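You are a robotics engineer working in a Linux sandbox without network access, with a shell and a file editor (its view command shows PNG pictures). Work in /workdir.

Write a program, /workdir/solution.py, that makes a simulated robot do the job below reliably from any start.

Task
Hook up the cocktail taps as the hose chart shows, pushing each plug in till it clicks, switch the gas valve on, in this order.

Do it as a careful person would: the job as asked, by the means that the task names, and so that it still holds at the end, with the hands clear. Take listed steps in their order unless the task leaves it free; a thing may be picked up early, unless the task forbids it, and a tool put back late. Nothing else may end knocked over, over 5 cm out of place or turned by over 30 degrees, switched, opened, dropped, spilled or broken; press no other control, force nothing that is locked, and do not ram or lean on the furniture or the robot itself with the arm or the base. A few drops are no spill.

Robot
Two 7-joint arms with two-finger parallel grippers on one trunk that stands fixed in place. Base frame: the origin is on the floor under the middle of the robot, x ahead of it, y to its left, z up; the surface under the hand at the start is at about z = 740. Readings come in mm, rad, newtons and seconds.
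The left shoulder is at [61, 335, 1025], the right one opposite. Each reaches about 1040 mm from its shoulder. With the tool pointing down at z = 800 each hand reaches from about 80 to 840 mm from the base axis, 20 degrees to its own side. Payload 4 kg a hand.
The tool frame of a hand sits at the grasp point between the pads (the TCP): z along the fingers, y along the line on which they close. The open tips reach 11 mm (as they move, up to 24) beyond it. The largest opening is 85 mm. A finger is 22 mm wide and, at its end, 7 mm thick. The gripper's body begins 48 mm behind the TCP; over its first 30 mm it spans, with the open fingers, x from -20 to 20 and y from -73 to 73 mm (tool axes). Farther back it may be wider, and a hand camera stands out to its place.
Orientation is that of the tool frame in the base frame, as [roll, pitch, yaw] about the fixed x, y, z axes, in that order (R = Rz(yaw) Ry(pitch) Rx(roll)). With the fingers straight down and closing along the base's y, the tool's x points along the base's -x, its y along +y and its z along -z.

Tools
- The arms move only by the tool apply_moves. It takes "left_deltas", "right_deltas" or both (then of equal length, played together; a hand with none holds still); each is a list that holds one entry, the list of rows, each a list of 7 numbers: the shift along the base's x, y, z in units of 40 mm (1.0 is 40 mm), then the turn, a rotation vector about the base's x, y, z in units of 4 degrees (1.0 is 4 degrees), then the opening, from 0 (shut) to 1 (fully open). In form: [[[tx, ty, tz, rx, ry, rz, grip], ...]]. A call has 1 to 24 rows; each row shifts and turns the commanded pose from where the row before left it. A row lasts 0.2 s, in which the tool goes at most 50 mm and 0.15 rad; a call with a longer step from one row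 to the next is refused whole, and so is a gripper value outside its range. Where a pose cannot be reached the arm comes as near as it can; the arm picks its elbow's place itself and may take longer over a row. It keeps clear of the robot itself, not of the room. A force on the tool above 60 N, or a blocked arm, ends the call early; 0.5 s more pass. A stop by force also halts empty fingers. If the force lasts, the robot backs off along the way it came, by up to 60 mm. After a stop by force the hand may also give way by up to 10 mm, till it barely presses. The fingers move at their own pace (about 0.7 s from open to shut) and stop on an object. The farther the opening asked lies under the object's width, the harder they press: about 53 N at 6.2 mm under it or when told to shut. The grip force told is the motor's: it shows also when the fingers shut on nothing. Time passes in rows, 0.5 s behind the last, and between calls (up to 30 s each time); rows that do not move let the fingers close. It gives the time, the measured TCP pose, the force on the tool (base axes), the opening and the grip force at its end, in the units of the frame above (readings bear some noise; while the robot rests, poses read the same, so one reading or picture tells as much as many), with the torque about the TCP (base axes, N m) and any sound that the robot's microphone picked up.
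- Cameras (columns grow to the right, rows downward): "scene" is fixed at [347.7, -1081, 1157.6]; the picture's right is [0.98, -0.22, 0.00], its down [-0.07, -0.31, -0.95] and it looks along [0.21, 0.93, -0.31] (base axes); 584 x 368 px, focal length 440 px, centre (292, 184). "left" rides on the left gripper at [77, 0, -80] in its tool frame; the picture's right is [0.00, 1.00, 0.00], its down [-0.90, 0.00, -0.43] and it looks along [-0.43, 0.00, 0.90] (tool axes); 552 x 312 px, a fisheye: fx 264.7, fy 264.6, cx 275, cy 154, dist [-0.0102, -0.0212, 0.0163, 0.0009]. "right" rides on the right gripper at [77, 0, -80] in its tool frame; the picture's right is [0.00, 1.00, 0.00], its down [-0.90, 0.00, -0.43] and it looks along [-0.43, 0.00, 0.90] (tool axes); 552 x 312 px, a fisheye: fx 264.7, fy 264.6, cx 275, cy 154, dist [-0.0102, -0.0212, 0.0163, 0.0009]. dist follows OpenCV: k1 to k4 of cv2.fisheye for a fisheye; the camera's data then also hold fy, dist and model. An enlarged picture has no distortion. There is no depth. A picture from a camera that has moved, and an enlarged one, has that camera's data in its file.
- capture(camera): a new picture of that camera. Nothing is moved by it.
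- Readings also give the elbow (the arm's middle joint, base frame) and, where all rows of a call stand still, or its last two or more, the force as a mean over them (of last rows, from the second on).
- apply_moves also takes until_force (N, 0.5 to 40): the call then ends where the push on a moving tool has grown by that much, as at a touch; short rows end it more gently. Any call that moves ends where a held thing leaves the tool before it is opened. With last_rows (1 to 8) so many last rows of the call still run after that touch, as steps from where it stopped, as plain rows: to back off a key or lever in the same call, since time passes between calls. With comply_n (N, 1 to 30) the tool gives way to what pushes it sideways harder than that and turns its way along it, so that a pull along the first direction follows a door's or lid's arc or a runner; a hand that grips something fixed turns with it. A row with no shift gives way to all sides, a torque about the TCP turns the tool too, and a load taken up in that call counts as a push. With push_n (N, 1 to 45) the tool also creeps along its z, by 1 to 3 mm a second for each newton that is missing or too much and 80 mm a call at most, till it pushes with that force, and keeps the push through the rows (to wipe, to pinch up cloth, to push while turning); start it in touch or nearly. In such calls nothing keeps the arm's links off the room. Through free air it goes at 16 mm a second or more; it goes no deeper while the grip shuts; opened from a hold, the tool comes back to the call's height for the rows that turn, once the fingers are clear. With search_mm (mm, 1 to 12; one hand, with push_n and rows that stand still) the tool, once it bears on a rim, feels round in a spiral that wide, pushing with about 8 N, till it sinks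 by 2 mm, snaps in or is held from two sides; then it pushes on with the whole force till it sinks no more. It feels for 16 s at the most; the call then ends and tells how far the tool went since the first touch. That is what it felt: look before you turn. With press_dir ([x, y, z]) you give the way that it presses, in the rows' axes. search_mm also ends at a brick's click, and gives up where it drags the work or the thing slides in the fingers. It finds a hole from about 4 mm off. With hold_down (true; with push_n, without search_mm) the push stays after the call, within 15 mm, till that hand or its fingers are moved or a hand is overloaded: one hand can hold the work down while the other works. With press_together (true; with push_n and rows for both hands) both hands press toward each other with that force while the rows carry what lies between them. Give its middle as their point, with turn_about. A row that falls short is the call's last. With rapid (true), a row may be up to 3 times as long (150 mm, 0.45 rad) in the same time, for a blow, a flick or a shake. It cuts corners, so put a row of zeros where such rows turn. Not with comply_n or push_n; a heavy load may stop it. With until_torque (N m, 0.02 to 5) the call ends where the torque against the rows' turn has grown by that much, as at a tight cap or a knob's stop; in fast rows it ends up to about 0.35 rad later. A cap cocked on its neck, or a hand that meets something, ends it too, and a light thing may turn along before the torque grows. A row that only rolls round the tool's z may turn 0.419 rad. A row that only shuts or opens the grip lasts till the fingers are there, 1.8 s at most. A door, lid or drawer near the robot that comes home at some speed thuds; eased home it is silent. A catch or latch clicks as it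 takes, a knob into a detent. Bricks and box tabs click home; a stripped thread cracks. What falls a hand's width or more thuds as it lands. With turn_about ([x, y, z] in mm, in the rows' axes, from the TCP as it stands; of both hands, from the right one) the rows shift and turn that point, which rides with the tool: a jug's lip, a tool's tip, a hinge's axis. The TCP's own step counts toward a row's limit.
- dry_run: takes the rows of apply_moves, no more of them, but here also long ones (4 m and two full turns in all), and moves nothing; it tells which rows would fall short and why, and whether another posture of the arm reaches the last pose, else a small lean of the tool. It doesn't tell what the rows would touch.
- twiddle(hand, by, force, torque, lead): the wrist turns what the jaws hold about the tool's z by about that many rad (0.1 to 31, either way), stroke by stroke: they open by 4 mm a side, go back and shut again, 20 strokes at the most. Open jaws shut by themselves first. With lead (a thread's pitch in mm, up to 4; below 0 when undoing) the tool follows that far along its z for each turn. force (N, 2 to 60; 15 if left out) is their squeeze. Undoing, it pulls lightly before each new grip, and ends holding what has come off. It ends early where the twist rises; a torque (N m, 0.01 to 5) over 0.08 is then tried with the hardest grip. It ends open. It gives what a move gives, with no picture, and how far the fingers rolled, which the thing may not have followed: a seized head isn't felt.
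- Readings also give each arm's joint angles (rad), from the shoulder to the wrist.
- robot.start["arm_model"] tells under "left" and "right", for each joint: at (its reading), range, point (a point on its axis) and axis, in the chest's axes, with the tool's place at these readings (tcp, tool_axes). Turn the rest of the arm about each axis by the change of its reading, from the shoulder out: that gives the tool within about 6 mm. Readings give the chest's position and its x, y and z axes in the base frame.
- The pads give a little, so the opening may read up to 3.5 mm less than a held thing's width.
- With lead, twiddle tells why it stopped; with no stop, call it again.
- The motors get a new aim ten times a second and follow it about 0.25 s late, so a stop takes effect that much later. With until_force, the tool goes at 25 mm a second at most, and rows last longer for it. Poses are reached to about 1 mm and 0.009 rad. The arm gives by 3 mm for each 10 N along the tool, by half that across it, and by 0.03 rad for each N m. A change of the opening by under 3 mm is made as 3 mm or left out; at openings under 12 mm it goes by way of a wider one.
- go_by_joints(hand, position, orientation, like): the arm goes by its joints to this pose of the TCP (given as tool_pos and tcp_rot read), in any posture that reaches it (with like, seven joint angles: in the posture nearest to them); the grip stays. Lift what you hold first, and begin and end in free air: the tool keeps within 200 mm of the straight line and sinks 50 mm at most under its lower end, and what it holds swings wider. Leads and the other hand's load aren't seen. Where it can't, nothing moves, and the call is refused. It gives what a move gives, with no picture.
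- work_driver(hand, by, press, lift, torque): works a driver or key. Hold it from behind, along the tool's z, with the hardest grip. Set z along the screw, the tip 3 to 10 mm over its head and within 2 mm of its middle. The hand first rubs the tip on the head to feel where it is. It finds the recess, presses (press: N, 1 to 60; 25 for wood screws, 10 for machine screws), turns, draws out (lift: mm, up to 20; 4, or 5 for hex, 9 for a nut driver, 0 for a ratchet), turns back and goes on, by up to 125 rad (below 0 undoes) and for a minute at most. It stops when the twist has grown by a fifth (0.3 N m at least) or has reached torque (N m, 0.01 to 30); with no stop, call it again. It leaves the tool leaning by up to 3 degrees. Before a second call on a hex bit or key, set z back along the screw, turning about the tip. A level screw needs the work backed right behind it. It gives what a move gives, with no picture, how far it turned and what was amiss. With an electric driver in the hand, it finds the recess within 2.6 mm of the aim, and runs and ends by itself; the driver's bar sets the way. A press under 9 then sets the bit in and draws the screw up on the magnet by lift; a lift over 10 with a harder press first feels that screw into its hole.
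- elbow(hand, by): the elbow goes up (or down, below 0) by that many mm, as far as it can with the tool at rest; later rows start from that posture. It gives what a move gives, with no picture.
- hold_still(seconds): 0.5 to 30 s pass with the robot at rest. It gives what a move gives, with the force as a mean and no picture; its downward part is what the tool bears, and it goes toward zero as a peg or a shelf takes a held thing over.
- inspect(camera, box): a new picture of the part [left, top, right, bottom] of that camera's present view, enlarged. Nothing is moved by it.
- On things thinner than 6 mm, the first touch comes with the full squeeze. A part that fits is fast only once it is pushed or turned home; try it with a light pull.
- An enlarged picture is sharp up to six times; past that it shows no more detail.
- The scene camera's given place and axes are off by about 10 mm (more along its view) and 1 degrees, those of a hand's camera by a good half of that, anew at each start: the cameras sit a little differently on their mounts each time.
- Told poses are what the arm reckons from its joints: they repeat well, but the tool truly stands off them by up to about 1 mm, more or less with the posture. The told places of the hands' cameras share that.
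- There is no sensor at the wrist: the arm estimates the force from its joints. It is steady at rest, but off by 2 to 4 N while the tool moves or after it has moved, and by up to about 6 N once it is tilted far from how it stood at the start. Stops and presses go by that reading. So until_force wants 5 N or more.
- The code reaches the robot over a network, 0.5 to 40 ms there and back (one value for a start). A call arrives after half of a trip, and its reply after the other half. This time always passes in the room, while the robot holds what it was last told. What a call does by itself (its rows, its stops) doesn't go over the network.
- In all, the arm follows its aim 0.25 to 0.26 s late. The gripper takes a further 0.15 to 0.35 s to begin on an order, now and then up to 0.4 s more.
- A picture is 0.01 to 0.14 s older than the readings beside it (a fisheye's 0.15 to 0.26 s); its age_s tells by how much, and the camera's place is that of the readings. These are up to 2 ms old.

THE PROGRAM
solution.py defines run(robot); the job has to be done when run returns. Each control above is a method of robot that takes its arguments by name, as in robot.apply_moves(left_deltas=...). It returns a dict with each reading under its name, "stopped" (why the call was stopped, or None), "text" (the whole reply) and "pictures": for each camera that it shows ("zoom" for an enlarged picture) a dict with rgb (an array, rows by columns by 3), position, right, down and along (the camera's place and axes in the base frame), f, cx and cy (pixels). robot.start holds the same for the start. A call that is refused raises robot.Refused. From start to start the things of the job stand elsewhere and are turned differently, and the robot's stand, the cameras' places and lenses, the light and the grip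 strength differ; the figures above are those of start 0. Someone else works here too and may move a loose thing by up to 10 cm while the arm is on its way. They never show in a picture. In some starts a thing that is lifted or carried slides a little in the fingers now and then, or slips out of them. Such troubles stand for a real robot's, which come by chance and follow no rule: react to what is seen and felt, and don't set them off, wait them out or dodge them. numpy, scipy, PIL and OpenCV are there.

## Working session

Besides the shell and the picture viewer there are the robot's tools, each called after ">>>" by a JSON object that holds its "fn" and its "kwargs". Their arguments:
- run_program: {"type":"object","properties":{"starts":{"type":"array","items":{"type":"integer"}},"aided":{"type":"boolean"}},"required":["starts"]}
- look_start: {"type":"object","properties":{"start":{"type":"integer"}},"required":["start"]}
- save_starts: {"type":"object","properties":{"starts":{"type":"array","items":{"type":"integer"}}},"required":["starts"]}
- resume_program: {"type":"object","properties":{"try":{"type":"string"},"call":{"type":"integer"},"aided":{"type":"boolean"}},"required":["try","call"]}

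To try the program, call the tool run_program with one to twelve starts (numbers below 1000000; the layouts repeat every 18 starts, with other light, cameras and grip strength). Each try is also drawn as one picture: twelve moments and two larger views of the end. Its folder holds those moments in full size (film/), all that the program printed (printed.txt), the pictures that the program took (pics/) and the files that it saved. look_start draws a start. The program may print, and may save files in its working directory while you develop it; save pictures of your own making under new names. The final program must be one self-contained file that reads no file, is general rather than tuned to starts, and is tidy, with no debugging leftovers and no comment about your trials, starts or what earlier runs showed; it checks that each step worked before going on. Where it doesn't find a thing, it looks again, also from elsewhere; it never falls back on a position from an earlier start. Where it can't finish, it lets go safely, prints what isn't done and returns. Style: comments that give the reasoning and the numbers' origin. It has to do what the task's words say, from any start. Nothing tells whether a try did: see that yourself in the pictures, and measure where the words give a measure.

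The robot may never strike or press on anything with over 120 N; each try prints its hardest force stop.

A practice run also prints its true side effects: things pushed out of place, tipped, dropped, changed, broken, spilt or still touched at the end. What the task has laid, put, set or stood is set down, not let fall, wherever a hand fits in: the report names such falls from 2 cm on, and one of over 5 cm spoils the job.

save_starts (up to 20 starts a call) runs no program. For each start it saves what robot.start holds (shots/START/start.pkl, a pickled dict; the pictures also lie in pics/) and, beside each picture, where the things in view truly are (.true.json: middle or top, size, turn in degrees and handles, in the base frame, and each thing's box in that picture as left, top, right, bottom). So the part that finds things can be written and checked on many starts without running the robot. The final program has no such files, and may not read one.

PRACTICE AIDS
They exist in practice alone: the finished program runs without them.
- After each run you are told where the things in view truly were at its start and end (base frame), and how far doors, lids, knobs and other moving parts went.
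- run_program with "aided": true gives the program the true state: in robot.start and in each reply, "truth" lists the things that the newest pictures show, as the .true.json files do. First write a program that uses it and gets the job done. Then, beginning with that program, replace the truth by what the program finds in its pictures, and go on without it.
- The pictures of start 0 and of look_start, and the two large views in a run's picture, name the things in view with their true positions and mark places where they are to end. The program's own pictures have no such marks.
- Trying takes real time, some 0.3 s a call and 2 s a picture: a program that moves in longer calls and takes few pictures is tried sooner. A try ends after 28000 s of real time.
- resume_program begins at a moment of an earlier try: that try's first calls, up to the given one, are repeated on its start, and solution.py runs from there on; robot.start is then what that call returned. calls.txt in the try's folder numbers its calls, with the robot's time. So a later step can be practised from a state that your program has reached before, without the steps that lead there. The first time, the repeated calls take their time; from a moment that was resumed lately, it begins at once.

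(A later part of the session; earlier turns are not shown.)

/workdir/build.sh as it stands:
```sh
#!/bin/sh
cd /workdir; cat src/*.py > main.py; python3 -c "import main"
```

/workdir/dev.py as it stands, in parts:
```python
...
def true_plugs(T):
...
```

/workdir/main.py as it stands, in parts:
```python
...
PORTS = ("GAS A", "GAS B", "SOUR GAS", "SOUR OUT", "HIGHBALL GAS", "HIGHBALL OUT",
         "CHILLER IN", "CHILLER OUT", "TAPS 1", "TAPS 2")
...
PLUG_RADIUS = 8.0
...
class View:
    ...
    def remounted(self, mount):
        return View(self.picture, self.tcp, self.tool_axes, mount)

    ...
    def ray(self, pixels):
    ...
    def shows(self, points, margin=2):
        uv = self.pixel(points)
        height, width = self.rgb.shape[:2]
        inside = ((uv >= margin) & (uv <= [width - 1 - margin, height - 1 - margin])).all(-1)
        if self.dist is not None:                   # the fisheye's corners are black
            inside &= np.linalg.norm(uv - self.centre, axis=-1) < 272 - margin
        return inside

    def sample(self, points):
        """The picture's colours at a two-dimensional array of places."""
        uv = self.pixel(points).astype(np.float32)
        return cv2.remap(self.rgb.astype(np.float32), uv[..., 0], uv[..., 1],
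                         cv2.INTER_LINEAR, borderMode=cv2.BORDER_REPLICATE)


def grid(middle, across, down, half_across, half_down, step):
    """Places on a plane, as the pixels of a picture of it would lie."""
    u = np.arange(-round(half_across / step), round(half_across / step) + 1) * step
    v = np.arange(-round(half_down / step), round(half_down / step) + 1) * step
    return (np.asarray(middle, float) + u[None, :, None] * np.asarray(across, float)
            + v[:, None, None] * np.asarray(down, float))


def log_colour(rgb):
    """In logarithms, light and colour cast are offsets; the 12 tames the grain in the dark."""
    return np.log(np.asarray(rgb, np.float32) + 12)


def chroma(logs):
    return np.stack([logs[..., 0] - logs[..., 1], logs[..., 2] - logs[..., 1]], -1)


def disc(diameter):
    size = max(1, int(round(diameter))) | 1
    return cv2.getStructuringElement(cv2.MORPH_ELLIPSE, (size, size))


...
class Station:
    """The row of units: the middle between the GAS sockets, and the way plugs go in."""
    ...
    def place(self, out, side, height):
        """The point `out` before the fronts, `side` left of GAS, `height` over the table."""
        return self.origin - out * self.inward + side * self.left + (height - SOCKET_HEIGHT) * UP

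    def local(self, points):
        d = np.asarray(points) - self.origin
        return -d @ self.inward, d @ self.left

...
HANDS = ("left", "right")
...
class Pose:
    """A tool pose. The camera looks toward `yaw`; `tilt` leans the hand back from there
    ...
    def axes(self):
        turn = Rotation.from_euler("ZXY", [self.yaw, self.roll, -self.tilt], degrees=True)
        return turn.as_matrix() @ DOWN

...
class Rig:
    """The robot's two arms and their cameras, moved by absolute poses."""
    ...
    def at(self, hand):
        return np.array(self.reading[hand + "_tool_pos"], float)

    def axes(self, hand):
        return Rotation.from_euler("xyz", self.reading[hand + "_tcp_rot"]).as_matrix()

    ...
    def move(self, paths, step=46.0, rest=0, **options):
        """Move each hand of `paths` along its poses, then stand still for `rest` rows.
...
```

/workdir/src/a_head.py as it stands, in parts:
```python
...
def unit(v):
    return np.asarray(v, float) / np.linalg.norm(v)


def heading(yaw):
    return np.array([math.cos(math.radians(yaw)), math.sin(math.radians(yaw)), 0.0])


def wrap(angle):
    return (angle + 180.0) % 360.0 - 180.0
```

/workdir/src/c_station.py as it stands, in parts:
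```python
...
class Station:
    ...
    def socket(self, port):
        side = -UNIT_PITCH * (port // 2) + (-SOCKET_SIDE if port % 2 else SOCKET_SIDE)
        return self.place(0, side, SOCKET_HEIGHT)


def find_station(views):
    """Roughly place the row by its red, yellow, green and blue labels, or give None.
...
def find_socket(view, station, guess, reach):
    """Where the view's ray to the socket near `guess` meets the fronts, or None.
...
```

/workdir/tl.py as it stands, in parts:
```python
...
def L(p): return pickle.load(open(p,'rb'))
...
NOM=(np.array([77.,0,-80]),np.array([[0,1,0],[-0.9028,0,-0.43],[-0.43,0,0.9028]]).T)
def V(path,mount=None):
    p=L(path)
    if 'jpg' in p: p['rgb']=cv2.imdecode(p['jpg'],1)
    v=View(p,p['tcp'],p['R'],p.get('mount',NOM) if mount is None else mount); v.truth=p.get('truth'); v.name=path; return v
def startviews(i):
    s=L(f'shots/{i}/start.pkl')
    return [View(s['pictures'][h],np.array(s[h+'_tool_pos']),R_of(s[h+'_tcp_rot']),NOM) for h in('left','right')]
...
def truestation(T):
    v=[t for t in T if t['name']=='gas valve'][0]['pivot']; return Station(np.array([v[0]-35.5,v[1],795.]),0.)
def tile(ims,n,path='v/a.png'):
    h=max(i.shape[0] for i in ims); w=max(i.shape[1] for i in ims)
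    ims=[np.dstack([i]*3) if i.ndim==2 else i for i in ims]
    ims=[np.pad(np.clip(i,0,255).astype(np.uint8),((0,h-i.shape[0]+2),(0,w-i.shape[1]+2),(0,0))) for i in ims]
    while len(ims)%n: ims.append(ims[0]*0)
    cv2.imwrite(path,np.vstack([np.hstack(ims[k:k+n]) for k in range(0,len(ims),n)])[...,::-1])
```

View /workdir/runs/008_start3/film.png

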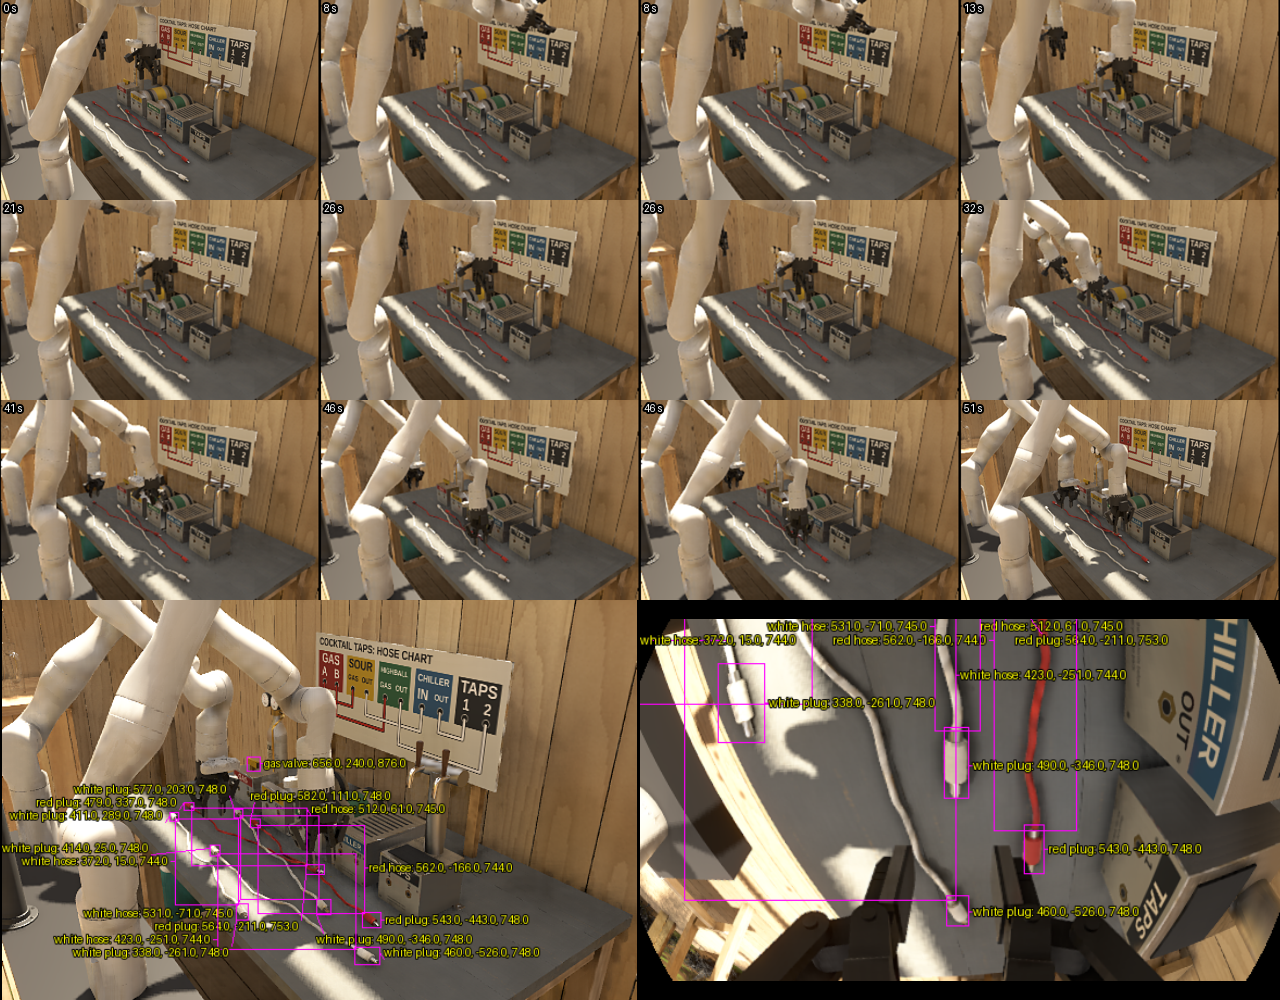

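```bash
cd /workdir && cp solution.py t8.py && cat > solution.py <<'E'
import sys, time
sys.path.insert(0,'/workdir')
from main import *
import dev
def show(rig,t):
    print(t,rig.reading['stopped'],*[(h,rig.at(h).round(),rig.reading[h+'_elbow'],np.round(rig.reading[h+'_joint angles'],2)) for h in HANDS],sep='\n   ')
def run(robot):
    rig=Rig.__new__(Rig); rig.robot=robot; rig.reading=robot.start; rig.opening={h:85 for h in HANDS}; rig.yaw={h:0 for h in HANDS}
    st=Station(np.array([624,250,795.]),0)
    show(rig,'s')
    for out,sides,ht,tilt in ((70,(-170,-560),190,15),):
        rig.move({h:[Pose(st.place(out,s,ht),st.yaw,tilt)] for h,s in zip(HANDS,sides)},rest=3)
        show(rig,'m'); print(rig.reading['text'][:700])
    for h in HANDS:
        rig.reading=robot.elbow(hand=h,by=-80); show(rig,'e')
E
```

```text
(no output)
```

>>> {"fn": "resume_program", "kwargs": {"try": "008_start3", "call": 10}}

```text
start 3: the program ran to its end; ended at 37 s after 3 calls; force stops 0; side effects: none; picture: runs/009_start3/film.png
truly, at the start (base frame, mm): red hose middle [512.0, 61.0, 745.0]; red plug middle [479.0, 337.0, 748.0], turned 2.0 degrees; red plug middle [564.0, -211.0, 753.0], turned 173.0 degrees; red hose middle [562.0, -166.0, 744.0]; red plug middle [582.0, 111.0, 748.0], turned -5.0 degrees; red plug middle [543.0, -443.0, 748.0], turned -5.0 degrees; white hose middle [531.0, -71.0, 745.0]; white plug middle [577.0, 203.0, 748.0], turned 170.0 degrees; white plug middle [490.0, -346.0, 748.0], turned -10.0 degrees; white hose middle [423.0, -251.0, 744.0]; white plug middle [414.0, 25.0, 748.0], turned -7.0 degrees; white plug middle [460.0, -526.0, 748.0], turned -170.0 degrees; white hose middle [372.0, 15.0, 744.0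]; white plug middle [411.0, 289.0, 748.0], turned -8.0 degrees; white plug middle [338.0, -261.0, 748.0], turned -9.0 degrees; gas valve middle [656.0, 240.0, 876.0], turned to 0.0 degrees (shut 0.0, open 90.0)
truly, at the end (base frame, mm): red hose middle [512.0, 61.0, 745.0]; red plug middle [479.0, 337.0, 748.0], turned 2.0 degrees; red plug middle [564.0, -211.0, 753.0], turned 173.0 degrees; red hose middle [562.0, -166.0, 744.0]; red plug middle [582.0, 111.0, 748.0], turned -5.0 degrees; red plug middle [543.0, -443.0, 748.0], turned -5.0 degrees; white hose middle [531.0, -71.0, 745.0]; white plug middle [577.0, 203.0, 748.0], turned 170.0 degrees; white plug middle [490.0, -346.0, 748.0], turned -10.0 degrees; white hose middle [423.0, -251.0, 744.0]; white plug middle [414.0, 25.0, 748.0], turned -7.0 degrees; white plug middle [460.0, -526.0, 748.0], turned -170.0 degrees; white hose middle [372.0, 15.0, 744.0]; white plug middle [411.0, 289.0, 748.0], turned -8.0 degrees; white plug middle [338.0, -261.0, 748.0], turned -9.0 degrees; gas valve middle [656.0, 240.0, 876.0], turned to 0.0 degrees (shut 0.0, open 90.0)
truly, parts that move: gas valve turns from 0 (shut) to 90 (open) degrees: 0 at the start, 0 to 0 on the way, 0 at the end
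s
   None
   ('left', array([492., 172., 941.]), [203.0, 356.8, 1420.0], array([-0.14,  0.36, -0.79,  2.03, -2.26, -0.65, -1.24]))
   ('right', array([ 493., -219.,  940.]), [133.9, -263.0, 1433.9], array([-2.58, -0.23, -2.8 ,  2.1 , -3.08, -0.39, -0.3 ]))
m
   None
   ('left', array([554.,  82., 931.]), [315.9, 321.0, 1358.7], array([ 0.06,  0.66, -0.8 ,  1.56, -2.37, -1.  , -1.1 ]))
   ('right', array([ 533., -278.,  933.]), [188.9, -285.9, 1423.1], array([-2.95, -0.33, -3.03,  1.92, -3.08, -0.57, -0.15]))
time_s: 34.0
left_tool_pos: [554.0, 81.6, 930.8]
left_tcp_rot: [3.14, 0.265, 3.14]
left_ft_force: [0.0, 1.1, -0.2]
left_torque: [-0.27, -0.19, -0.02]
left_finger_gap: 85.2
left_grip_force: 0.2
left_joint angles: [0.065, 0.665, -0.799, 1.559, -2.372, -1.002, -1.098]
left_elbow: [315.9, 321.0, 1358.7]
right_tool_pos: [532.7, -277.5, 933.3]
right_tcp_rot: [-3.103, 0.327, 3.14]
right_ft_force: [0.0, -0.1, 2.7]
right_torque: [-0.05, 0.26, 0.1]
right_finger_gap: 85.2
right_grip_force: 0.1
right_joint angles: [-2.95, -0.326, -3.033, 1.923, -3.075, -0.572, -0.154]
right_elbow: [188.9, -285.9, 1423.1]
right hand out of reach, approached as far as the arm can: row 3 (row 3: joint 3, 5 at its end (1 is
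e
   None
   ('left', array([554.,  81., 930.]), [387.8, 378.9, 1284.1], array([-0.12,  0.92, -1.32,  1.55, -1.98, -1.31, -1.34]))
   ('right', array([ 533., -278.,  933.]), [188.9, -285.9, 1423.1], array([-2.95, -0.33, -3.03,  1.92, -3.08, -0.57, -0.15]))
e
   None
   ('left', array([554.,  81., 930.]), [387.8, 378.9, 1284.1], array([-0.12,  0.92, -1.31,  1.55, -1.98, -1.31, -1.34]))
   ('right', array([ 533., -278.,  933.]), [188.9, -285.9, 1423.1], array([-2.95, -0.33, -3.03,  1.92, -3.08, -0.57, -0.15]))
```

```bash
cd /workdir && cat >> src/c_station.py <<'E'
def sight_sockets(view, station, reach):
    """The sockets that a view shows near where they are expected, as (port, pixel)."""
    sightings = []
    for port in range(len(PORTS)):
        guess = station.socket(port)
        # Farther off or at a flatter angle a hole is only a few pixels wide.
        line = guess - view.position
        if view.shows(guess, 20) and np.linalg.norm(line) < 380 and unit(line) @ station.inward > 0.4:
            found = find_socket(view, station, guess, reach)
            if found is not None:
                sightings.append((port, view.pixel(found)))
    return sightings


def calibrate(views, station, told):
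    """Fit the row's place and both cameras' mounts to the sockets seen in the views.

    `views` holds (hand, view) and `told` the mounts as the robot tells them. Gives the
    station, the mounts and for each hand how many sightings agree with the fit.
    """
    def unpack(p):
        mounts = {hand: (told[hand][0] + q[:3],
                         Rotation.from_rotvec(q[3:], degrees=True).as_matrix() @ told[hand][1])
                  for hand, q in zip(told, p[4:].reshape(2, 6))}
        return Station(station.origin + p[:3], station.yaw + p[3]), mounts

    def misses(p, sightings):
        """By how many mm each sighting's ray passes its socket."""
        row, mounts = unpack(p)
        gaps = []
        for hand, view, port, pixel in sightings:
            view = view.remounted(mounts[hand])
            gaps.append(np.cross(row.socket(port) - view.position, view.ray(pixel)))
        return np.reshape(gaps, (-1, 3))

    # What may be expected of each unknown: the labels give the row to 20 mm and 2 degrees,
    # the table's height is told, and the mounts are off by about 6 mm and 0.6 degrees.
    spread = np.array([20, 20, 1, 2] + ([6] * 3 + [0.6] * 3) * 2)
    p = np.zeros(len(spread))
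    for reach, tolerance in ((26, 2.0), (5, 0.7)):
        row, mounts = unpack(p)
        sightings = [(hand, view, *s) for hand, view in views
                     for s in sight_sockets(view.remounted(mounts[hand]), row, reach)]
        p = least_squares(lambda p: np.r_[misses(p, sightings).ravel() / tolerance, p / spread],
                          p, loss="cauchy", x_scale=spread).x
    good = np.linalg.norm(misses(p, sightings), axis=1) < 2
    counts = {hand: sum(ok for ok, s in zip(good, sightings) if s[0] == hand) for hand in told}
    return (*unpack(p), counts)


E
./build.sh && cat > /tmp/a.py <<'E'
from tl import *
for s in (0,3,4,5,9,10,12,16):
    ts=truestation(L(f'runs/008_start{s}/truth0.pkl'))
    st=find_station(startviews(s))
    vs=[(f.split('_')[-1][:-4],V(f)) for f in sorted(glob.glob(f'runs/008_start{s}/v*calib*'))]
    told={h:v.picture['mount'] for h,v in vs}
    t=time.time(); s2,m,c=calibrate(vs,st,told)
    print(s,(st.origin-ts.origin).round(1),(s2.origin-ts.origin).round(1),round(s2.yaw,2),c,[(m[h][0]-NOM[0]).round(1) for h in m],round(time.time()-t,1),[len(sight_sockets(v.remounted(m[h]),s2,5)) for h,v in vs])
E
./py /tmp/a.py
```

```text
0 [-2.5 -6.   0. ] [-2.5 -4.   0.1] -0.0 {'left': np.int64(12), 'right': np.int64(13)} [array([-5.1, -2.5,  4.9]), array([ 6.3, -0.9, -6.9])] 1.3 [4, 5, 4, 4, 4, 4]
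3 [ 1.5 -8.   0. ] [ 2.4  0.6 -0.1] -0.08 {'left': np.int64(14), 'right': np.int64(15)} [array([-1. , -1.1, -7.1]), array([ 3.4,  2.9, -3.1])] 1.5 [4, 5, 5, 5, 5, 5]
4 [-8.5 -4.   0. ] [ 4.  -0.5 -0.2] -0.41 {'left': np.int64(12), 'right': np.int64(13)} [array([-6. , -0.3,  3.1]), array([ 3.7, -1.1, -7.3])] 1.3 [4, 5, 4, 4, 4, 4]
5 [-10.5  -2.    0. ] [-0.2 -2.3 -0.1] -0.17 {'left': np.int64(13), 'right': np.int64(12)} [array([-1.6, -2.8, -0.2]), array([-6. ,  0.5,  6.7])] 1.3 [4, 4, 4, 4, 5, 4]
9 [ 7.5 -8.   0. ] [-1.  -0.1  0.1] 0.16 {'left': np.int64(12), 'right': np.int64(13)} [array([3.8, 3.5, 2.1]), array([ 0.3, -3.8,  5.6])] 1.2 [4, 5, 4, 4, 4, 4]
10 [ 9.5 14.   0. ] [-2.   1.1  0.1] -0.07 {'left': np.int64(11), 'right': np.int64(12)} [array([-9.6,  6.7, 14.7]), array([ 1.9, -1.6,  9.2])] 1.4 [4, 4, 3, 3, 4, 4]
12 [-4.5 -2.   0. ] [-2.5 -0.8  0. ] 0.13 {'left': np.int64(12), 'right': np.int64(13)} [array([-8.2, -2.7,  4.2]), array([ 1.7,  3.1, -8.1])] 1.3 [4, 5, 4, 4, 4, 4]
16 [-4.5  2.   0. ] [-4.9  3.1  0. ] 0.35 {'left': np.int64(13), 'right': np.int64(13)} [array([-1.3,  2.3,  1.8]), array([ 1.2, -2.1, -7. ])] 1.3 [4, 5, 4, 4, 5, 4]
```

```bash
cd /workdir && cat > src/e_plugs.py <<'E'
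# ---------------------------------------------------------------------------- plugs on the table

@dataclass(eq=False)
class Plug:
    """A plug: the middle of its body, the way its nipple points, and how well it was seen."""
    colour: str
    at: np.ndarray
    yaw: float
    score: float
    room: float = 0.0            # the widest opening at which the fingers fit down beside it


class TopView:
    """A view cast on the plane of the lying plugs' axes, as maps of red and of white things."""

    def __init__(self, view, station, outs, sides):
        middle = station.place(np.mean(outs), np.mean(sides), PLUG_RADIUS)
        self.axes = np.array([-station.left, -station.inward])
        self.places = grid(middle, *self.axes, np.ptp(sides) / 2, np.ptp(outs) / 2, 1.0)
        self.seen = view.shows(self.places)
        logs = cv2.GaussianBlur(log_colour(view.sample(self.places)), (0, 0), 0.7)
        # Red goes by its tint, less the table's. Wood is reddish too, but also short of blue.
        tint = chroma(logs)
        tint -= np.median(tint[self.seen], axis=0)
        red = np.clip((tint[..., 0] + np.minimum(tint[..., 1] + 0.15, 0) - 0.15) / 0.4, 0, 1)
        # White goes by being lighter than what lies round it, as a share of the lightest
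        # thing near by, since sun and shade change the contrast several times over.
        light = np.where(red > 0.3, np.inf, logs[..., 1]).astype(np.float32)
        table = cv2.dilate(cv2.erode(light, disc(27)), disc(27))
        lighter = np.where(red > 0.3, 0, logs[..., 1] - table).astype(np.float32)
        scale = cv2.dilate(cv2.blur(lighter, (5, 5)), disc(21))
        white = np.clip(2 * lighter / np.maximum(scale, 0.2) - 0.6, 0, 1)
        self.maps = {"red": red * self.seen, "white": white * self.seen}

    def read(self, colour, points):
        uv = (points - self.places[0, 0]) @ self.axes.T
        return map_coordinates(self.maps[colour], [uv[..., 1], uv[..., 0]], order=1)

    def likeness(self, colour, middles, yaw):
        """How much a plug with this yaw looks to lie at each of `middles`, from 0 to 1."""
        along, across = heading(yaw), heading(yaw + 90)

        def mean(alongs, acrosses):
            offsets = np.array([a * along + b * across for a in alongs for b in acrosses])
            return self.read(colour, middles[:, None] + offsets).mean(1)

        body = [mean((2 * i, 7 * i, 12 * i), (0, 3 * j, 5.5 * j)) for i in (-1, 1) for j in (-1, 1)]
        # A hose may touch one flank or corner, so the worst of each counts for less.
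        flanks = np.sort([mean((-10, -3, 3, 10), (11.5 * j, 13.5 * j)) for j in (-1, 1)], axis=0)
        corners = np.sort([mean((19 * i, 23 * i), (7 * j,)) for i in (-1, 1) for j in (-1, 1)], axis=0)
        hose, ahead = mean((-30, -34), (-1.5, 1.5)), mean((33, 37, 41), (-2.5, 2.5))
        return (0.5 * np.min(body, 0) + 0.5 * np.mean(body, 0) - [0.3, 0.2] @ flanks
                - [0.3, 0.3, 0.3, 0.15] @ corners - 0.25 * (1 - hose) - 0.25 * ahead)

    def plugs(self, colour):
        """Whatever looks like a plug of this colour, the best first."""
        thick = cv2.blur(self.maps[colour], (11, 11)) > 0.7
        thick &= cv2.erode(self.seen.astype(np.uint8), disc(41), borderValue=0) > 0
        middles = self.places[::2, ::2][thick[::2, ::2]]
        if not len(middles):
            return []
        yaws = np.arange(-180.0, 180.0, 7.5)
        scores = np.array([self.likeness(colour, middles, yaw) for yaw in yaws])
        best, found = scores.max(0), []
        while best.max() > 0.2:
            k = best.argmax()
            found.append(Plug(colour, middles[k], yaws[scores[:, k].argmax()], best[k]))
            along, across = (np.abs((middles - middles[k]) @ heading(found[-1].yaw + a)) for a in (0, 90))
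            best[(along < 26) & (across < 12)] = 0
        return found


E
./build.sh && cat > /tmp/a.py <<'E'
from tl import *
ims=[]
for s in (0,3,4,5,9,10,12,16):
    T=L(f'runs/008_start{s}/truth0.pkl'); ts=truestation(T); P=true_plugs(T)
    vs=[(f.split('_')[-1][:-4],V(f)) for f in sorted(glob.glob(f'runs/008_start{s}/v*calib*'))]
    st,m,c=calibrate(vs,ts,{h:v.picture['mount'] for h,v in vs})
    for f,sides in zip(sorted(glob.glob(f'runs/008_start{s}/v*survey*')),((260,-100),(-60,-420),(-280,-640),(-600,-960))):
        v=V(f,m[f.split('_')[-1][:-4]]); t=time.time()
        tv=TopView(v,st,(0,370),sides); found=tv.plugs('red')+tv.plugs('white'); t=time.time()-t
        txt=[]
        inside=[p for p in P if sides[0]-25>st.local(p['c'])[1]>sides[1]+25 and v.shows(p['c'],30)]
        for p in found:
            q=min((q for q in P if q['colour']==p.colour),key=lambda q:np.linalg.norm(q['c']-p.at)); d=np.linalg.norm((q['c']-p.at)[:2])
            if d<12:
                inside=[i for i in inside if i is not q]; txt.append(f"{p.colour[0]}{p.score:.2f}/{d:.0f}/{wrap(p.yaw-q['yaw']) if q['yaw'] else np.nan:.0f}")
            else: txt.append(f"FALSE {p.colour[0]}{p.score:.2f}")
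        print(s,f[-20:-15],f'{t:.1f}',*txt,'MISS' if inside else '',*[(p['colour'],p['c']) for p in inside])
        if s in (3,5,9,16): ims.append(np.dstack([tv.maps['red']+tv.maps['white'],tv.maps['white'],tv.maps['white']])*255)
tile(ims,4)
E
./py /tmp/a.py
```

```text
0 v009_ 0.3 r0.97/6/-5 r0.97/8/-5 FALSE r0.60 FALSE r0.58 FALSE r0.56 FALSE r0.54 FALSE r0.49 w0.99/6/-4 w0.89/4/0 FALSE w0.54 FALSE w0.52 FALSE w0.40 FALSE w0.29 
0 v010_ 0.4 FALSE r0.63 FALSE r0.58 FALSE r0.57 FALSE r0.56 FALSE r0.56 FALSE r0.54 FALSE r0.53 FALSE r0.52 FALSE r0.50 FALSE r0.50 FALSE r0.49 FALSE r0.48 FALSE r0.48 FALSE r0.47 FALSE r0.46 FALSE r0.37 w0.90/9/4 FALSE w0.69 FALSE w0.62 FALSE w0.60 FALSE w0.59 FALSE w0.53 FALSE w0.53 FALSE w0.44 FALSE w0.43 FALSE w0.41 FALSE w0.37 FALSE w0.23 
0 011_s 0.5 r0.96/2/2 r0.94/3/2 FALSE r0.58 FALSE r0.55 FALSE r0.53 FALSE r0.50 FALSE r0.50 FALSE r0.50 FALSE r0.50 FALSE r0.45 FALSE r0.45 FALSE r0.40 w0.98/2/0 w0.95/1/-4 FALSE w0.68 FALSE w0.62 FALSE w0.58 FALSE w0.51 FALSE w0.49 FALSE w0.47 FALSE w0.45 FALSE w0.44 FALSE w0.43 FALSE w0.43 FALSE w0.41 FALSE w0.35 FALSE w0.29 FALSE w0.27 FALSE w0.27 
0 012_s 0.1 w0.99/1/-2 w0.49/6/172 FALSE w0.43 FALSE w0.39 FALSE w0.36 
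3 v009_ 0.3 r0.89/6/-2 FALSE r0.58 FALSE r0.57 FALSE r0.56 FALSE r0.52 FALSE r0.50 w0.94/4/nan w0.91/3/nan FALSE w0.55 
3 v010_ 0.7 r0.84/2/nan FALSE r0.83 FALSE r0.62 FALSE r0.60 FALSE r0.59 FALSE r0.59 FALSE r0.56 FALSE r0.55 FALSE r0.54 FALSE r0.53 FALSE r0.49 FALSE r0.46 FALSE r0.40 FALSE r0.28 FALSE r0.24 w0.94/3/-0 FALSE w0.65 FALSE w0.64 FALSE w0.59 FALSE w0.54 FALSE w0.53 FALSE w0.52 FALSE w0.50 FALSE w0.50 FALSE w0.49 FALSE w0.46 FALSE w0.45 FALSE w0.42 FALSE w0.39 FALSE w0.38 FALSE w0.36 FALSE w0.34 FALSE w0.33 FALSE w0.22 FALSE w0.22 
3 011_s 0.5 r0.84/9/4 FALSE r0.69 FALSE r0.64 FALSE r0.60 FALSE r0.56 FALSE r0.56 FALSE r0.54 FALSE r0.50 FALSE r0.43 FALSE r0.34 FALSE r0.20 w0.99/4/-5 FALSE w0.61 FALSE w0.55 FALSE w0.55 FALSE w0.53 FALSE w0.50 FALSE w0.47 FALSE w0.45 FALSE w0.32 FALSE w0.32 
3 012_s 0.2 r0.94/4/-2 FALSE r0.53 w0.96/2/-2 FALSE w0.38 
4 v009_ 0.2 r1.00/6/-6 w0.97/6/-5 w0.91/6/-6 w0.50/6/173 FALSE w0.43 FALSE w0.42 
4 v010_ 0.5 r0.98/6/6 FALSE r0.61 FALSE r0.58 FALSE r0.58 FALSE r0.55 FALSE r0.55 FALSE r0.54 FALSE r0.54 FALSE r0.53 FALSE r0.53 FALSE r0.52 FALSE r0.51 FALSE r0.46 FALSE r0.46 FALSE r0.41 FALSE r0.40 w0.94/4/0 FALSE w0.79 FALSE w0.65 FALSE w0.62 FALSE w0.52 FALSE w0.50 FALSE w0.38 FALSE w0.37 
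4 011_s 0.4 r0.99/4/-2 FALSE r0.64 FALSE r0.62 FALSE r0.61 FALSE r0.59 FALSE r0.58 FALSE r0.57 FALSE r0.54 FALSE r0.54 FALSE r0.52 FALSE r0.51 FALSE r0.51 FALSE r0.50 FALSE r0.47 FALSE r0.47 FALSE r0.40 FALSE r0.38 FALSE r0.37 w0.95/4/-3 FALSE w0.81 FALSE w0.76 w0.75/6/2 FALSE w0.58 FALSE w0.56 FALSE w0.54 FALSE w0.54 FALSE w0.54 FALSE w0.51 FALSE w0.47 FALSE w0.43 FALSE w0.42 FALSE w0.40 FALSE w0.39 FALSE w0.34 FALSE w0.31 FALSE w0.31 FALSE w0.30 FALSE w0.26 
4 012_s 0.2 r0.97/4/8 FALSE r0.62 FALSE r0.50 FALSE r0.46 w0.94/3/-2 FALSE w0.88 FALSE w0.54 FALSE w0.50 FALSE w0.49 
5 v009_ 0.2 r0.87/5/-2 FALSE r0.68 FALSE r0.67 FALSE r0.55 FALSE r0.51 w0.99/4/nan FALSE w0.65 FALSE w0.56 FALSE w0.37 FALSE w0.34 FALSE w0.34 
5 v010_ 0.5 r1.00/6/-5 FALSE r0.64 FALSE r0.64 FALSE r0.64 FALSE r0.63 FALSE r0.61 FALSE r0.59 FALSE r0.57 FALSE r0.56 FALSE r0.53 FALSE r0.52 FALSE r0.51 FALSE r0.49 FALSE r0.38 w1.00/5/0 FALSE w0.66 FALSE w0.65 FALSE w0.60 FALSE w0.57 FALSE w0.55 FALSE w0.53 FALSE w0.53 FALSE w0.52 FALSE w0.51 FALSE w0.51 FALSE w0.47 FALSE w0.44 w0.43/9/nan FALSE w0.39 FALSE w0.38 FALSE w0.36 FALSE w0.36 FALSE w0.36 FALSE w0.36 FALSE w0.36 FALSE w0.32 FALSE w0.20 
5 011_s 0.3 r0.92/4/-9 FALSE r0.68 FALSE r0.67 FALSE r0.64 FALSE r0.64 FALSE r0.63 FALSE r0.61 FALSE r0.61 FALSE r0.53 FALSE r0.53 FALSE r0.53 FALSE r0.48 FALSE r0.48 FALSE w0.74 w0.70/7/173 FALSE w0.56 FALSE w0.51 FALSE w0.50 FALSE w0.48 FALSE w0.42 FALSE w0.41 FALSE w0.41 FALSE w0.40 FALSE w0.35 FALSE w0.28 FALSE w0.26 FALSE w0.26 FALSE w0.24 FALSE w0.21 
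5 012_s 0.2 r0.95/2/2 FALSE r0.59 FALSE r0.52 FALSE r0.25 w1.00/2/-3 FALSE w0.61 FALSE w0.54 FALSE w0.45 w0.27/6/172 
9 v009_ 0.1 w0.90/2/nan w0.89/3/-6 FALSE w0.59 FALSE w0.36 FALSE w0.34 FALSE w0.33 FALSE w0.32 
9 v010_ 0.4 r1.00/2/0 r0.95/3/-5 FALSE r0.60 FALSE r0.58 FALSE r0.56 FALSE r0.55 FALSE r0.53 FALSE r0.50 FALSE r0.46 FALSE r0.40 w0.86/3/2 FALSE w0.83 FALSE w0.82 FALSE w0.62 FALSE w0.59 FALSE w0.59 FALSE w0.54 FALSE w0.54 FALSE w0.51 FALSE w0.51 FALSE w0.51 FALSE w0.46 FALSE w0.44 FALSE w0.42 FALSE w0.39 FALSE w0.34 FALSE w0.22 
9 011_s 0.4 FALSE r0.64 FALSE r0.51 FALSE r0.49 w0.85/7/-4 FALSE w0.80 w0.70/4/-6 FALSE w0.67 FALSE w0.65 FALSE w0.64 FALSE w0.56 FALSE w0.55 FALSE w0.53 FALSE w0.46 FALSE w0.46 FALSE w0.45 FALSE w0.40 FALSE w0.37 FALSE w0.35 FALSE w0.32 FALSE w0.31 FALSE w0.31 FALSE w0.25 FALSE w0.25 FALSE w0.24 FALSE w0.23 FALSE w0.22 
9 012_s 0.2 r0.99/4/-0 r0.96/4/2 FALSE r0.56 FALSE r0.26 w0.85/5/0 FALSE w0.75 FALSE w0.69 FALSE w0.49 FALSE w0.40 FALSE w0.23 
10 v009_ 0.2 r1.00/4/-2 r0.94/4/nan FALSE r0.66 FALSE r0.47 w1.00/3/nan w0.94/3/-6 FALSE w0.56 FALSE w0.54 FALSE w0.32 FALSE w0.29 FALSE w0.29 FALSE w0.28 FALSE w0.22 
10 v010_ 0.6 FALSE r0.68 FALSE r0.66 FALSE r0.62 FALSE r0.60 FALSE r0.55 FALSE r0.54 FALSE r0.54 FALSE r0.52 FALSE r0.52 FALSE r0.51 FALSE r0.50 FALSE r0.50 FALSE r0.50 FALSE r0.50 FALSE r0.49 FALSE r0.48 FALSE r0.46 FALSE r0.46 FALSE r0.43 FALSE r0.42 w0.96/4/0 FALSE w0.94 FALSE w0.73 FALSE w0.67 FALSE w0.65 FALSE w0.64 FALSE w0.62 FALSE w0.60 FALSE w0.58 FALSE w0.58 FALSE w0.53 FALSE w0.53 FALSE w0.52 FALSE w0.52 FALSE w0.49 FALSE w0.48 FALSE w0.44 FALSE w0.43 FALSE w0.38 FALSE w0.33 FALSE w0.29 
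10 011_s 0.5 r1.00/2/-2 r0.98/2/-3 FALSE r0.64 FALSE r0.61 FALSE r0.59 FALSE r0.54 FALSE r0.53 FALSE r0.52 FALSE r0.51 FALSE r0.51 FALSE r0.49 FALSE r0.48 FALSE r0.46 FALSE r0.46 FALSE r0.42 FALSE r0.35 FALSE r0.22 w1.00/2/-1 w0.96/4/-5 FALSE w0.75 FALSE w0.70 FALSE w0.67 FALSE w0.62 FALSE w0.57 FALSE w0.56 FALSE w0.56 FALSE w0.56 FALSE w0.53 FALSE w0.52 FALSE w0.52 FALSE w0.50 FALSE w0.48 FALSE w0.47 FALSE w0.46 FALSE w0.41 FALSE w0.41 FALSE w0.37 FALSE w0.34 FALSE w0.32 FALSE w0.28 
10 012_s 0.1 w1.00/1/-2 
12 v009_ 0.5 r0.99/4/nan FALSE r0.63 FALSE r0.56 FALSE r0.52 w1.00/5/-3 FALSE w0.65 FALSE w0.63 FALSE w0.54 FALSE w0.51 FALSE w0.39 FALSE w0.36 FALSE w0.36 FALSE w0.25 FALSE w0.24 FALSE w0.23 FALSE w0.21 FALSE w0.20 FALSE w0.20 FALSE w0.20 
12 v010_ 0.7 r0.94/5/nan FALSE r0.62 FALSE r0.61 FALSE r0.61 FALSE r0.61 FALSE r0.59 FALSE r0.58 FALSE r0.58 FALSE r0.58 FALSE r0.58 FALSE r0.55 FALSE r0.54 FALSE r0.51 FALSE r0.50 FALSE r0.47 FALSE r0.44 w0.94/3/nan w0.92/6/1 FALSE w0.67 FALSE w0.63 FALSE w0.55 FALSE w0.47 FALSE w0.46 FALSE w0.45 FALSE w0.34 FALSE w0.33 FALSE w0.31 FALSE w0.31 FALSE w0.30 FALSE w0.27 FALSE w0.23 FALSE w0.21 FALSE w0.21 
12 011_s 0.7 r0.97/4/-7 FALSE r0.66 FALSE r0.66 FALSE r0.60 FALSE r0.59 FALSE r0.57 FALSE r0.56 FALSE r0.55 FALSE r0.54 FALSE r0.52 FALSE r0.52 FALSE r0.50 FALSE r0.48 FALSE r0.48 FALSE r0.47 FALSE r0.37 w0.97/3/-2 FALSE w0.63 FALSE w0.60 FALSE w0.56 FALSE w0.53 FALSE w0.53 FALSE w0.52 FALSE w0.51 FALSE w0.39 FALSE w0.38 FALSE w0.36 FALSE w0.33 FALSE w0.29 FALSE w0.28 FALSE w0.27 FALSE w0.27 FALSE w0.24 FALSE w0.23 FALSE w0.22 FALSE w0.21 FALSE w0.20 FALSE w0.20 
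12 012_s 0.5 r0.96/2/-2 FALSE r0.60 FALSE r0.56 w0.96/2/-2 w0.94/3/1 FALSE w0.67 FALSE w0.61 FALSE w0.50 FALSE w0.50 FALSE w0.41 FALSE w0.31 FALSE w0.30 FALSE w0.29 FALSE w0.29 FALSE w0.27 FALSE w0.26 FALSE w0.25 FALSE w0.23 
16 v009_ 0.2 w0.93/6/1 w0.90/3/-4 FALSE w0.71 FALSE w0.59 FALSE w0.54 FALSE w0.51 FALSE w0.45 FALSE w0.44 FALSE w0.42 FALSE w0.25 
16 v010_ 0.4 r0.71/5/6 FALSE r0.62 r0.60/9/nan FALSE r0.60 FALSE r0.60 FALSE r0.59 FALSE r0.58 FALSE r0.56 FALSE r0.54 FALSE r0.52 FALSE r0.51 FALSE r0.45 FALSE r0.44 FALSE r0.40 FALSE r0.34 FALSE r0.32 w0.82/2/-3 FALSE w0.73 FALSE w0.69 FALSE w0.67 FALSE w0.59 FALSE w0.54 FALSE w0.50 FALSE w0.50 FALSE w0.44 FALSE w0.43 FALSE w0.43 FALSE w0.34 FALSE w0.31 FALSE w0.29 FALSE w0.25 FALSE w0.24 
16 011_s 0.5 FALSE r0.61 FALSE r0.56 FALSE r0.55 FALSE r0.55 FALSE r0.54 FALSE r0.52 FALSE r0.51 FALSE r0.48 FALSE r0.48 FALSE r0.41 FALSE r0.40 FALSE r0.35 FALSE r0.32 w0.93/7/0 w0.77/8/-4 FALSE w0.74 FALSE w0.70 FALSE w0.65 FALSE w0.61 FALSE w0.61 FALSE w0.55 FALSE w0.53 FALSE w0.51 FALSE w0.49 FALSE w0.45 FALSE w0.44 FALSE w0.39 FALSE w0.38 FALSE w0.36 FALSE w0.31 FALSE w0.21 
16 012_s 0.4 r0.99/6/2 r0.96/7/-6 w0.69/3/175 FALSE w0.68 FALSE w0.58 FALSE w0.57 FALSE w0.52 FALSE w0.47 FALSE w0.45 FALSE w0.40 FALSE w0.39 FALSE w0.38 FALSE w0.33 FALSE w0.24 FALSE w0.23 
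```

View /workdir/v/a.png

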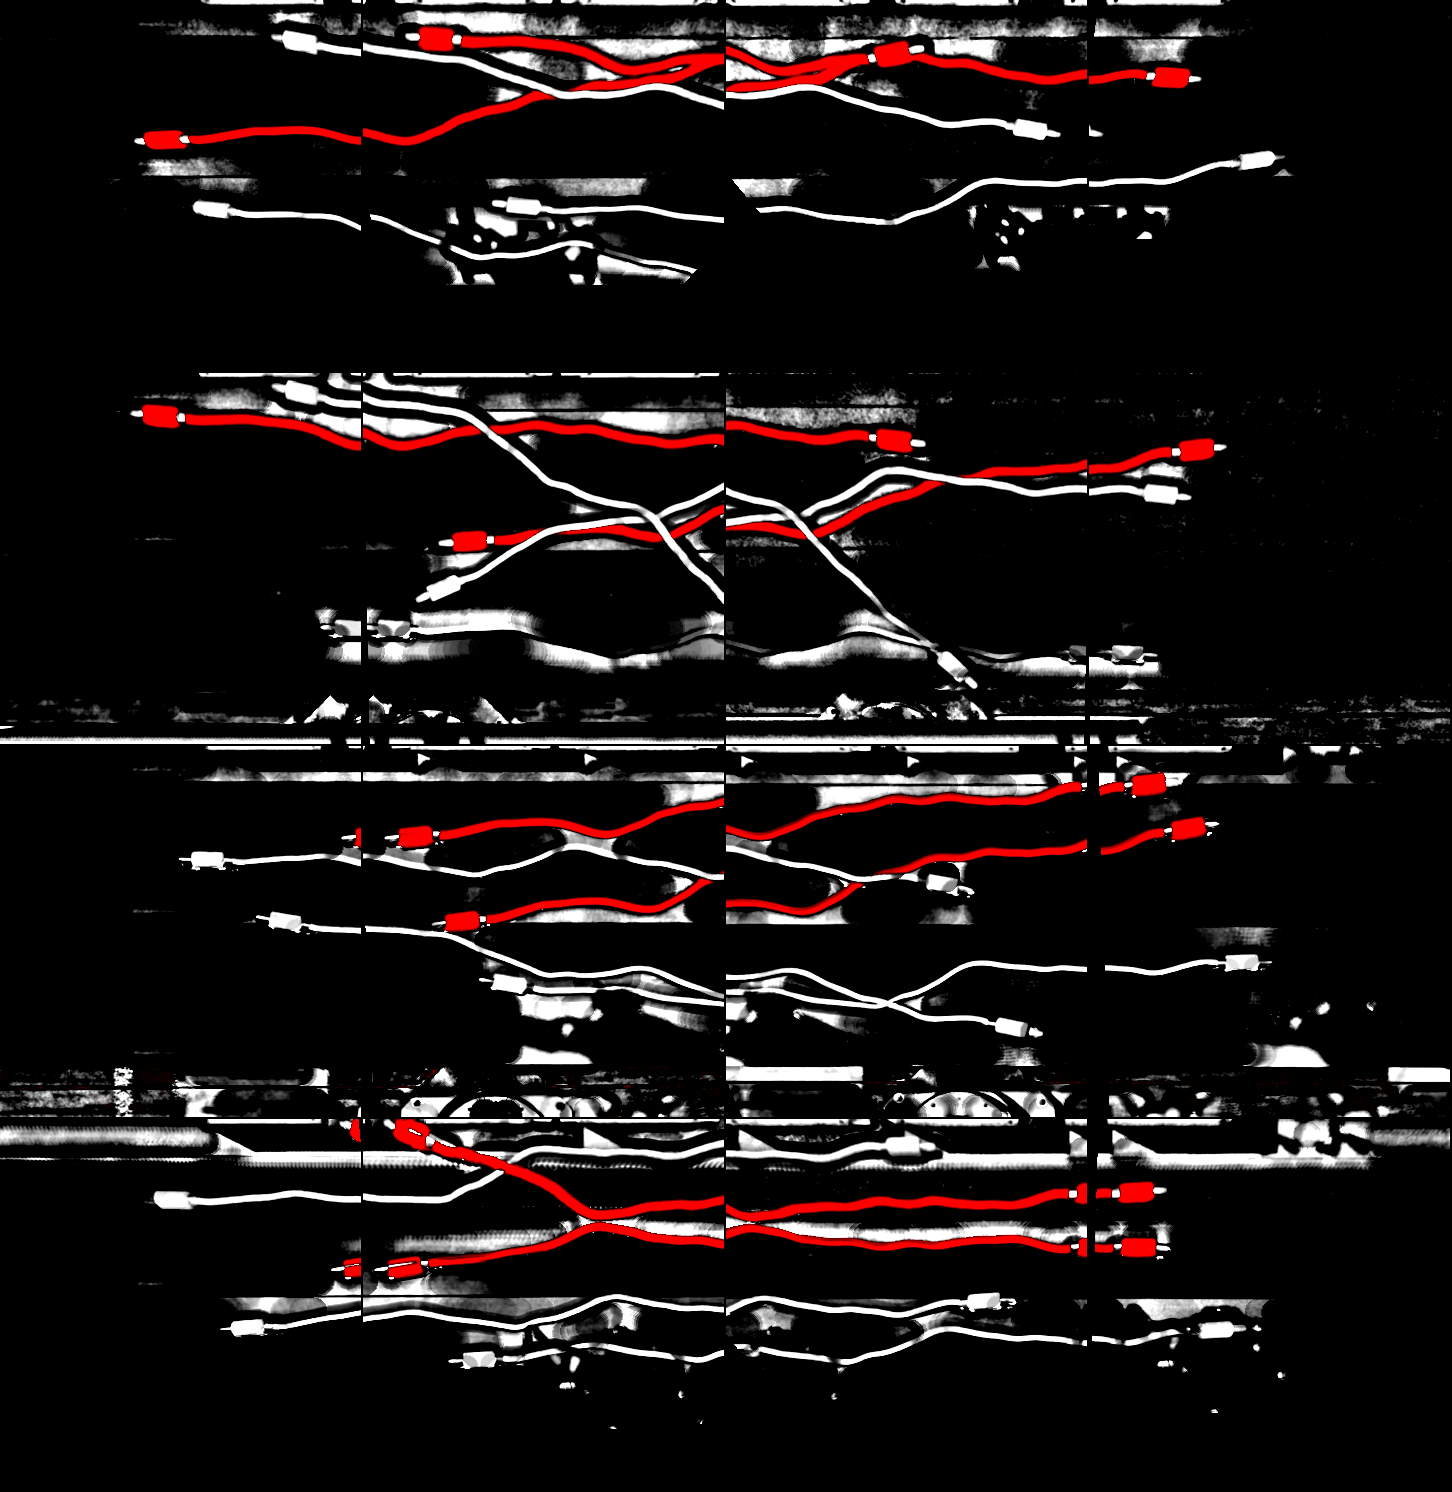

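```bash
cd /workdir && cat >> tl.py <<'E'
def calibrated(run):
    import os
    c=f'{run}/cal.pkl'
    if os.path.exists(c): return L(c)
    T=L(f'{run}/truth0.pkl'); ts=truestation(T)
    vs=[(f.split('_')[-1][:-4],V(f)) for f in sorted(glob.glob(f'{run}/v*calib*'))]
    told={h:v.picture['mount'] for h,v in vs}; m={}
    st,m0,_=calibrate(vs,ts,told)
    for h in told:
        S=[(v,*s) for hh,v in vs if hh==h for s in sight_sockets(v.remounted(m0[h]),st,5)]
        def un(p): return (told[h][0]+p[:3],Rotation.from_rotvec(p[3:],degrees=True).as_matrix()@told[h][1])
        def res(p): return np.r_[np.ravel([np.cross(ts.socket(k)-v.remounted(un(p)).position,v.remounted(un(p)).ray(px)) for v,k,px in S])/.7,p/([6]*3+[.6]*3)]
        m[h]=un(least_squares(res,np.zeros(6),loss='cauchy').x)
    pickle.dump((T,ts,m),open(c,'wb')); return T,ts,m
def hand_of(f): return f.split('_')[-1][:-4]
E
cat > /tmp/a.py <<'E'
from tl import *
ims=[]
for s in (0,4,5,9):
    T,ts,m=calibrated(f'runs/008_start{s}'); P=true_plugs(T)
    for f in sorted(glob.glob(f'runs/008_start{s}/v*survey*'))[::3]+sorted(glob.glob(f'runs/008_start{s}/v*hover*'))[::2][:2]:
        v=V(f,m[hand_of(f)])
        p=min((p for p in P if p['yaw'] is not None),key=lambda p:np.linalg.norm(v.pixel(p['c'])-276)+(0 if 'hover' in f else 3*abs(p['c'][1]-v.position[1])))
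        ax=heading(p['yaw']); side=unit(np.cross(ax,p['c']-v.position))
        im=v.sample(grid(p['c'],ax,side,40,16,0.2)).copy()
        for a in range(-30,31,10): im[:12,200+a*5]=[255,255,0]; im[-12:,200+a*5]=[255,255,0]
        for b in (-8,-4,0,4,8): im[80+b*5,:12]=[255,255,0]; im[80+b*5,-12:]=[255,255,0]
        ims.append(im)
tile(ims,4)
E
./py /tmp/a.py
```

```text
(no output)
```

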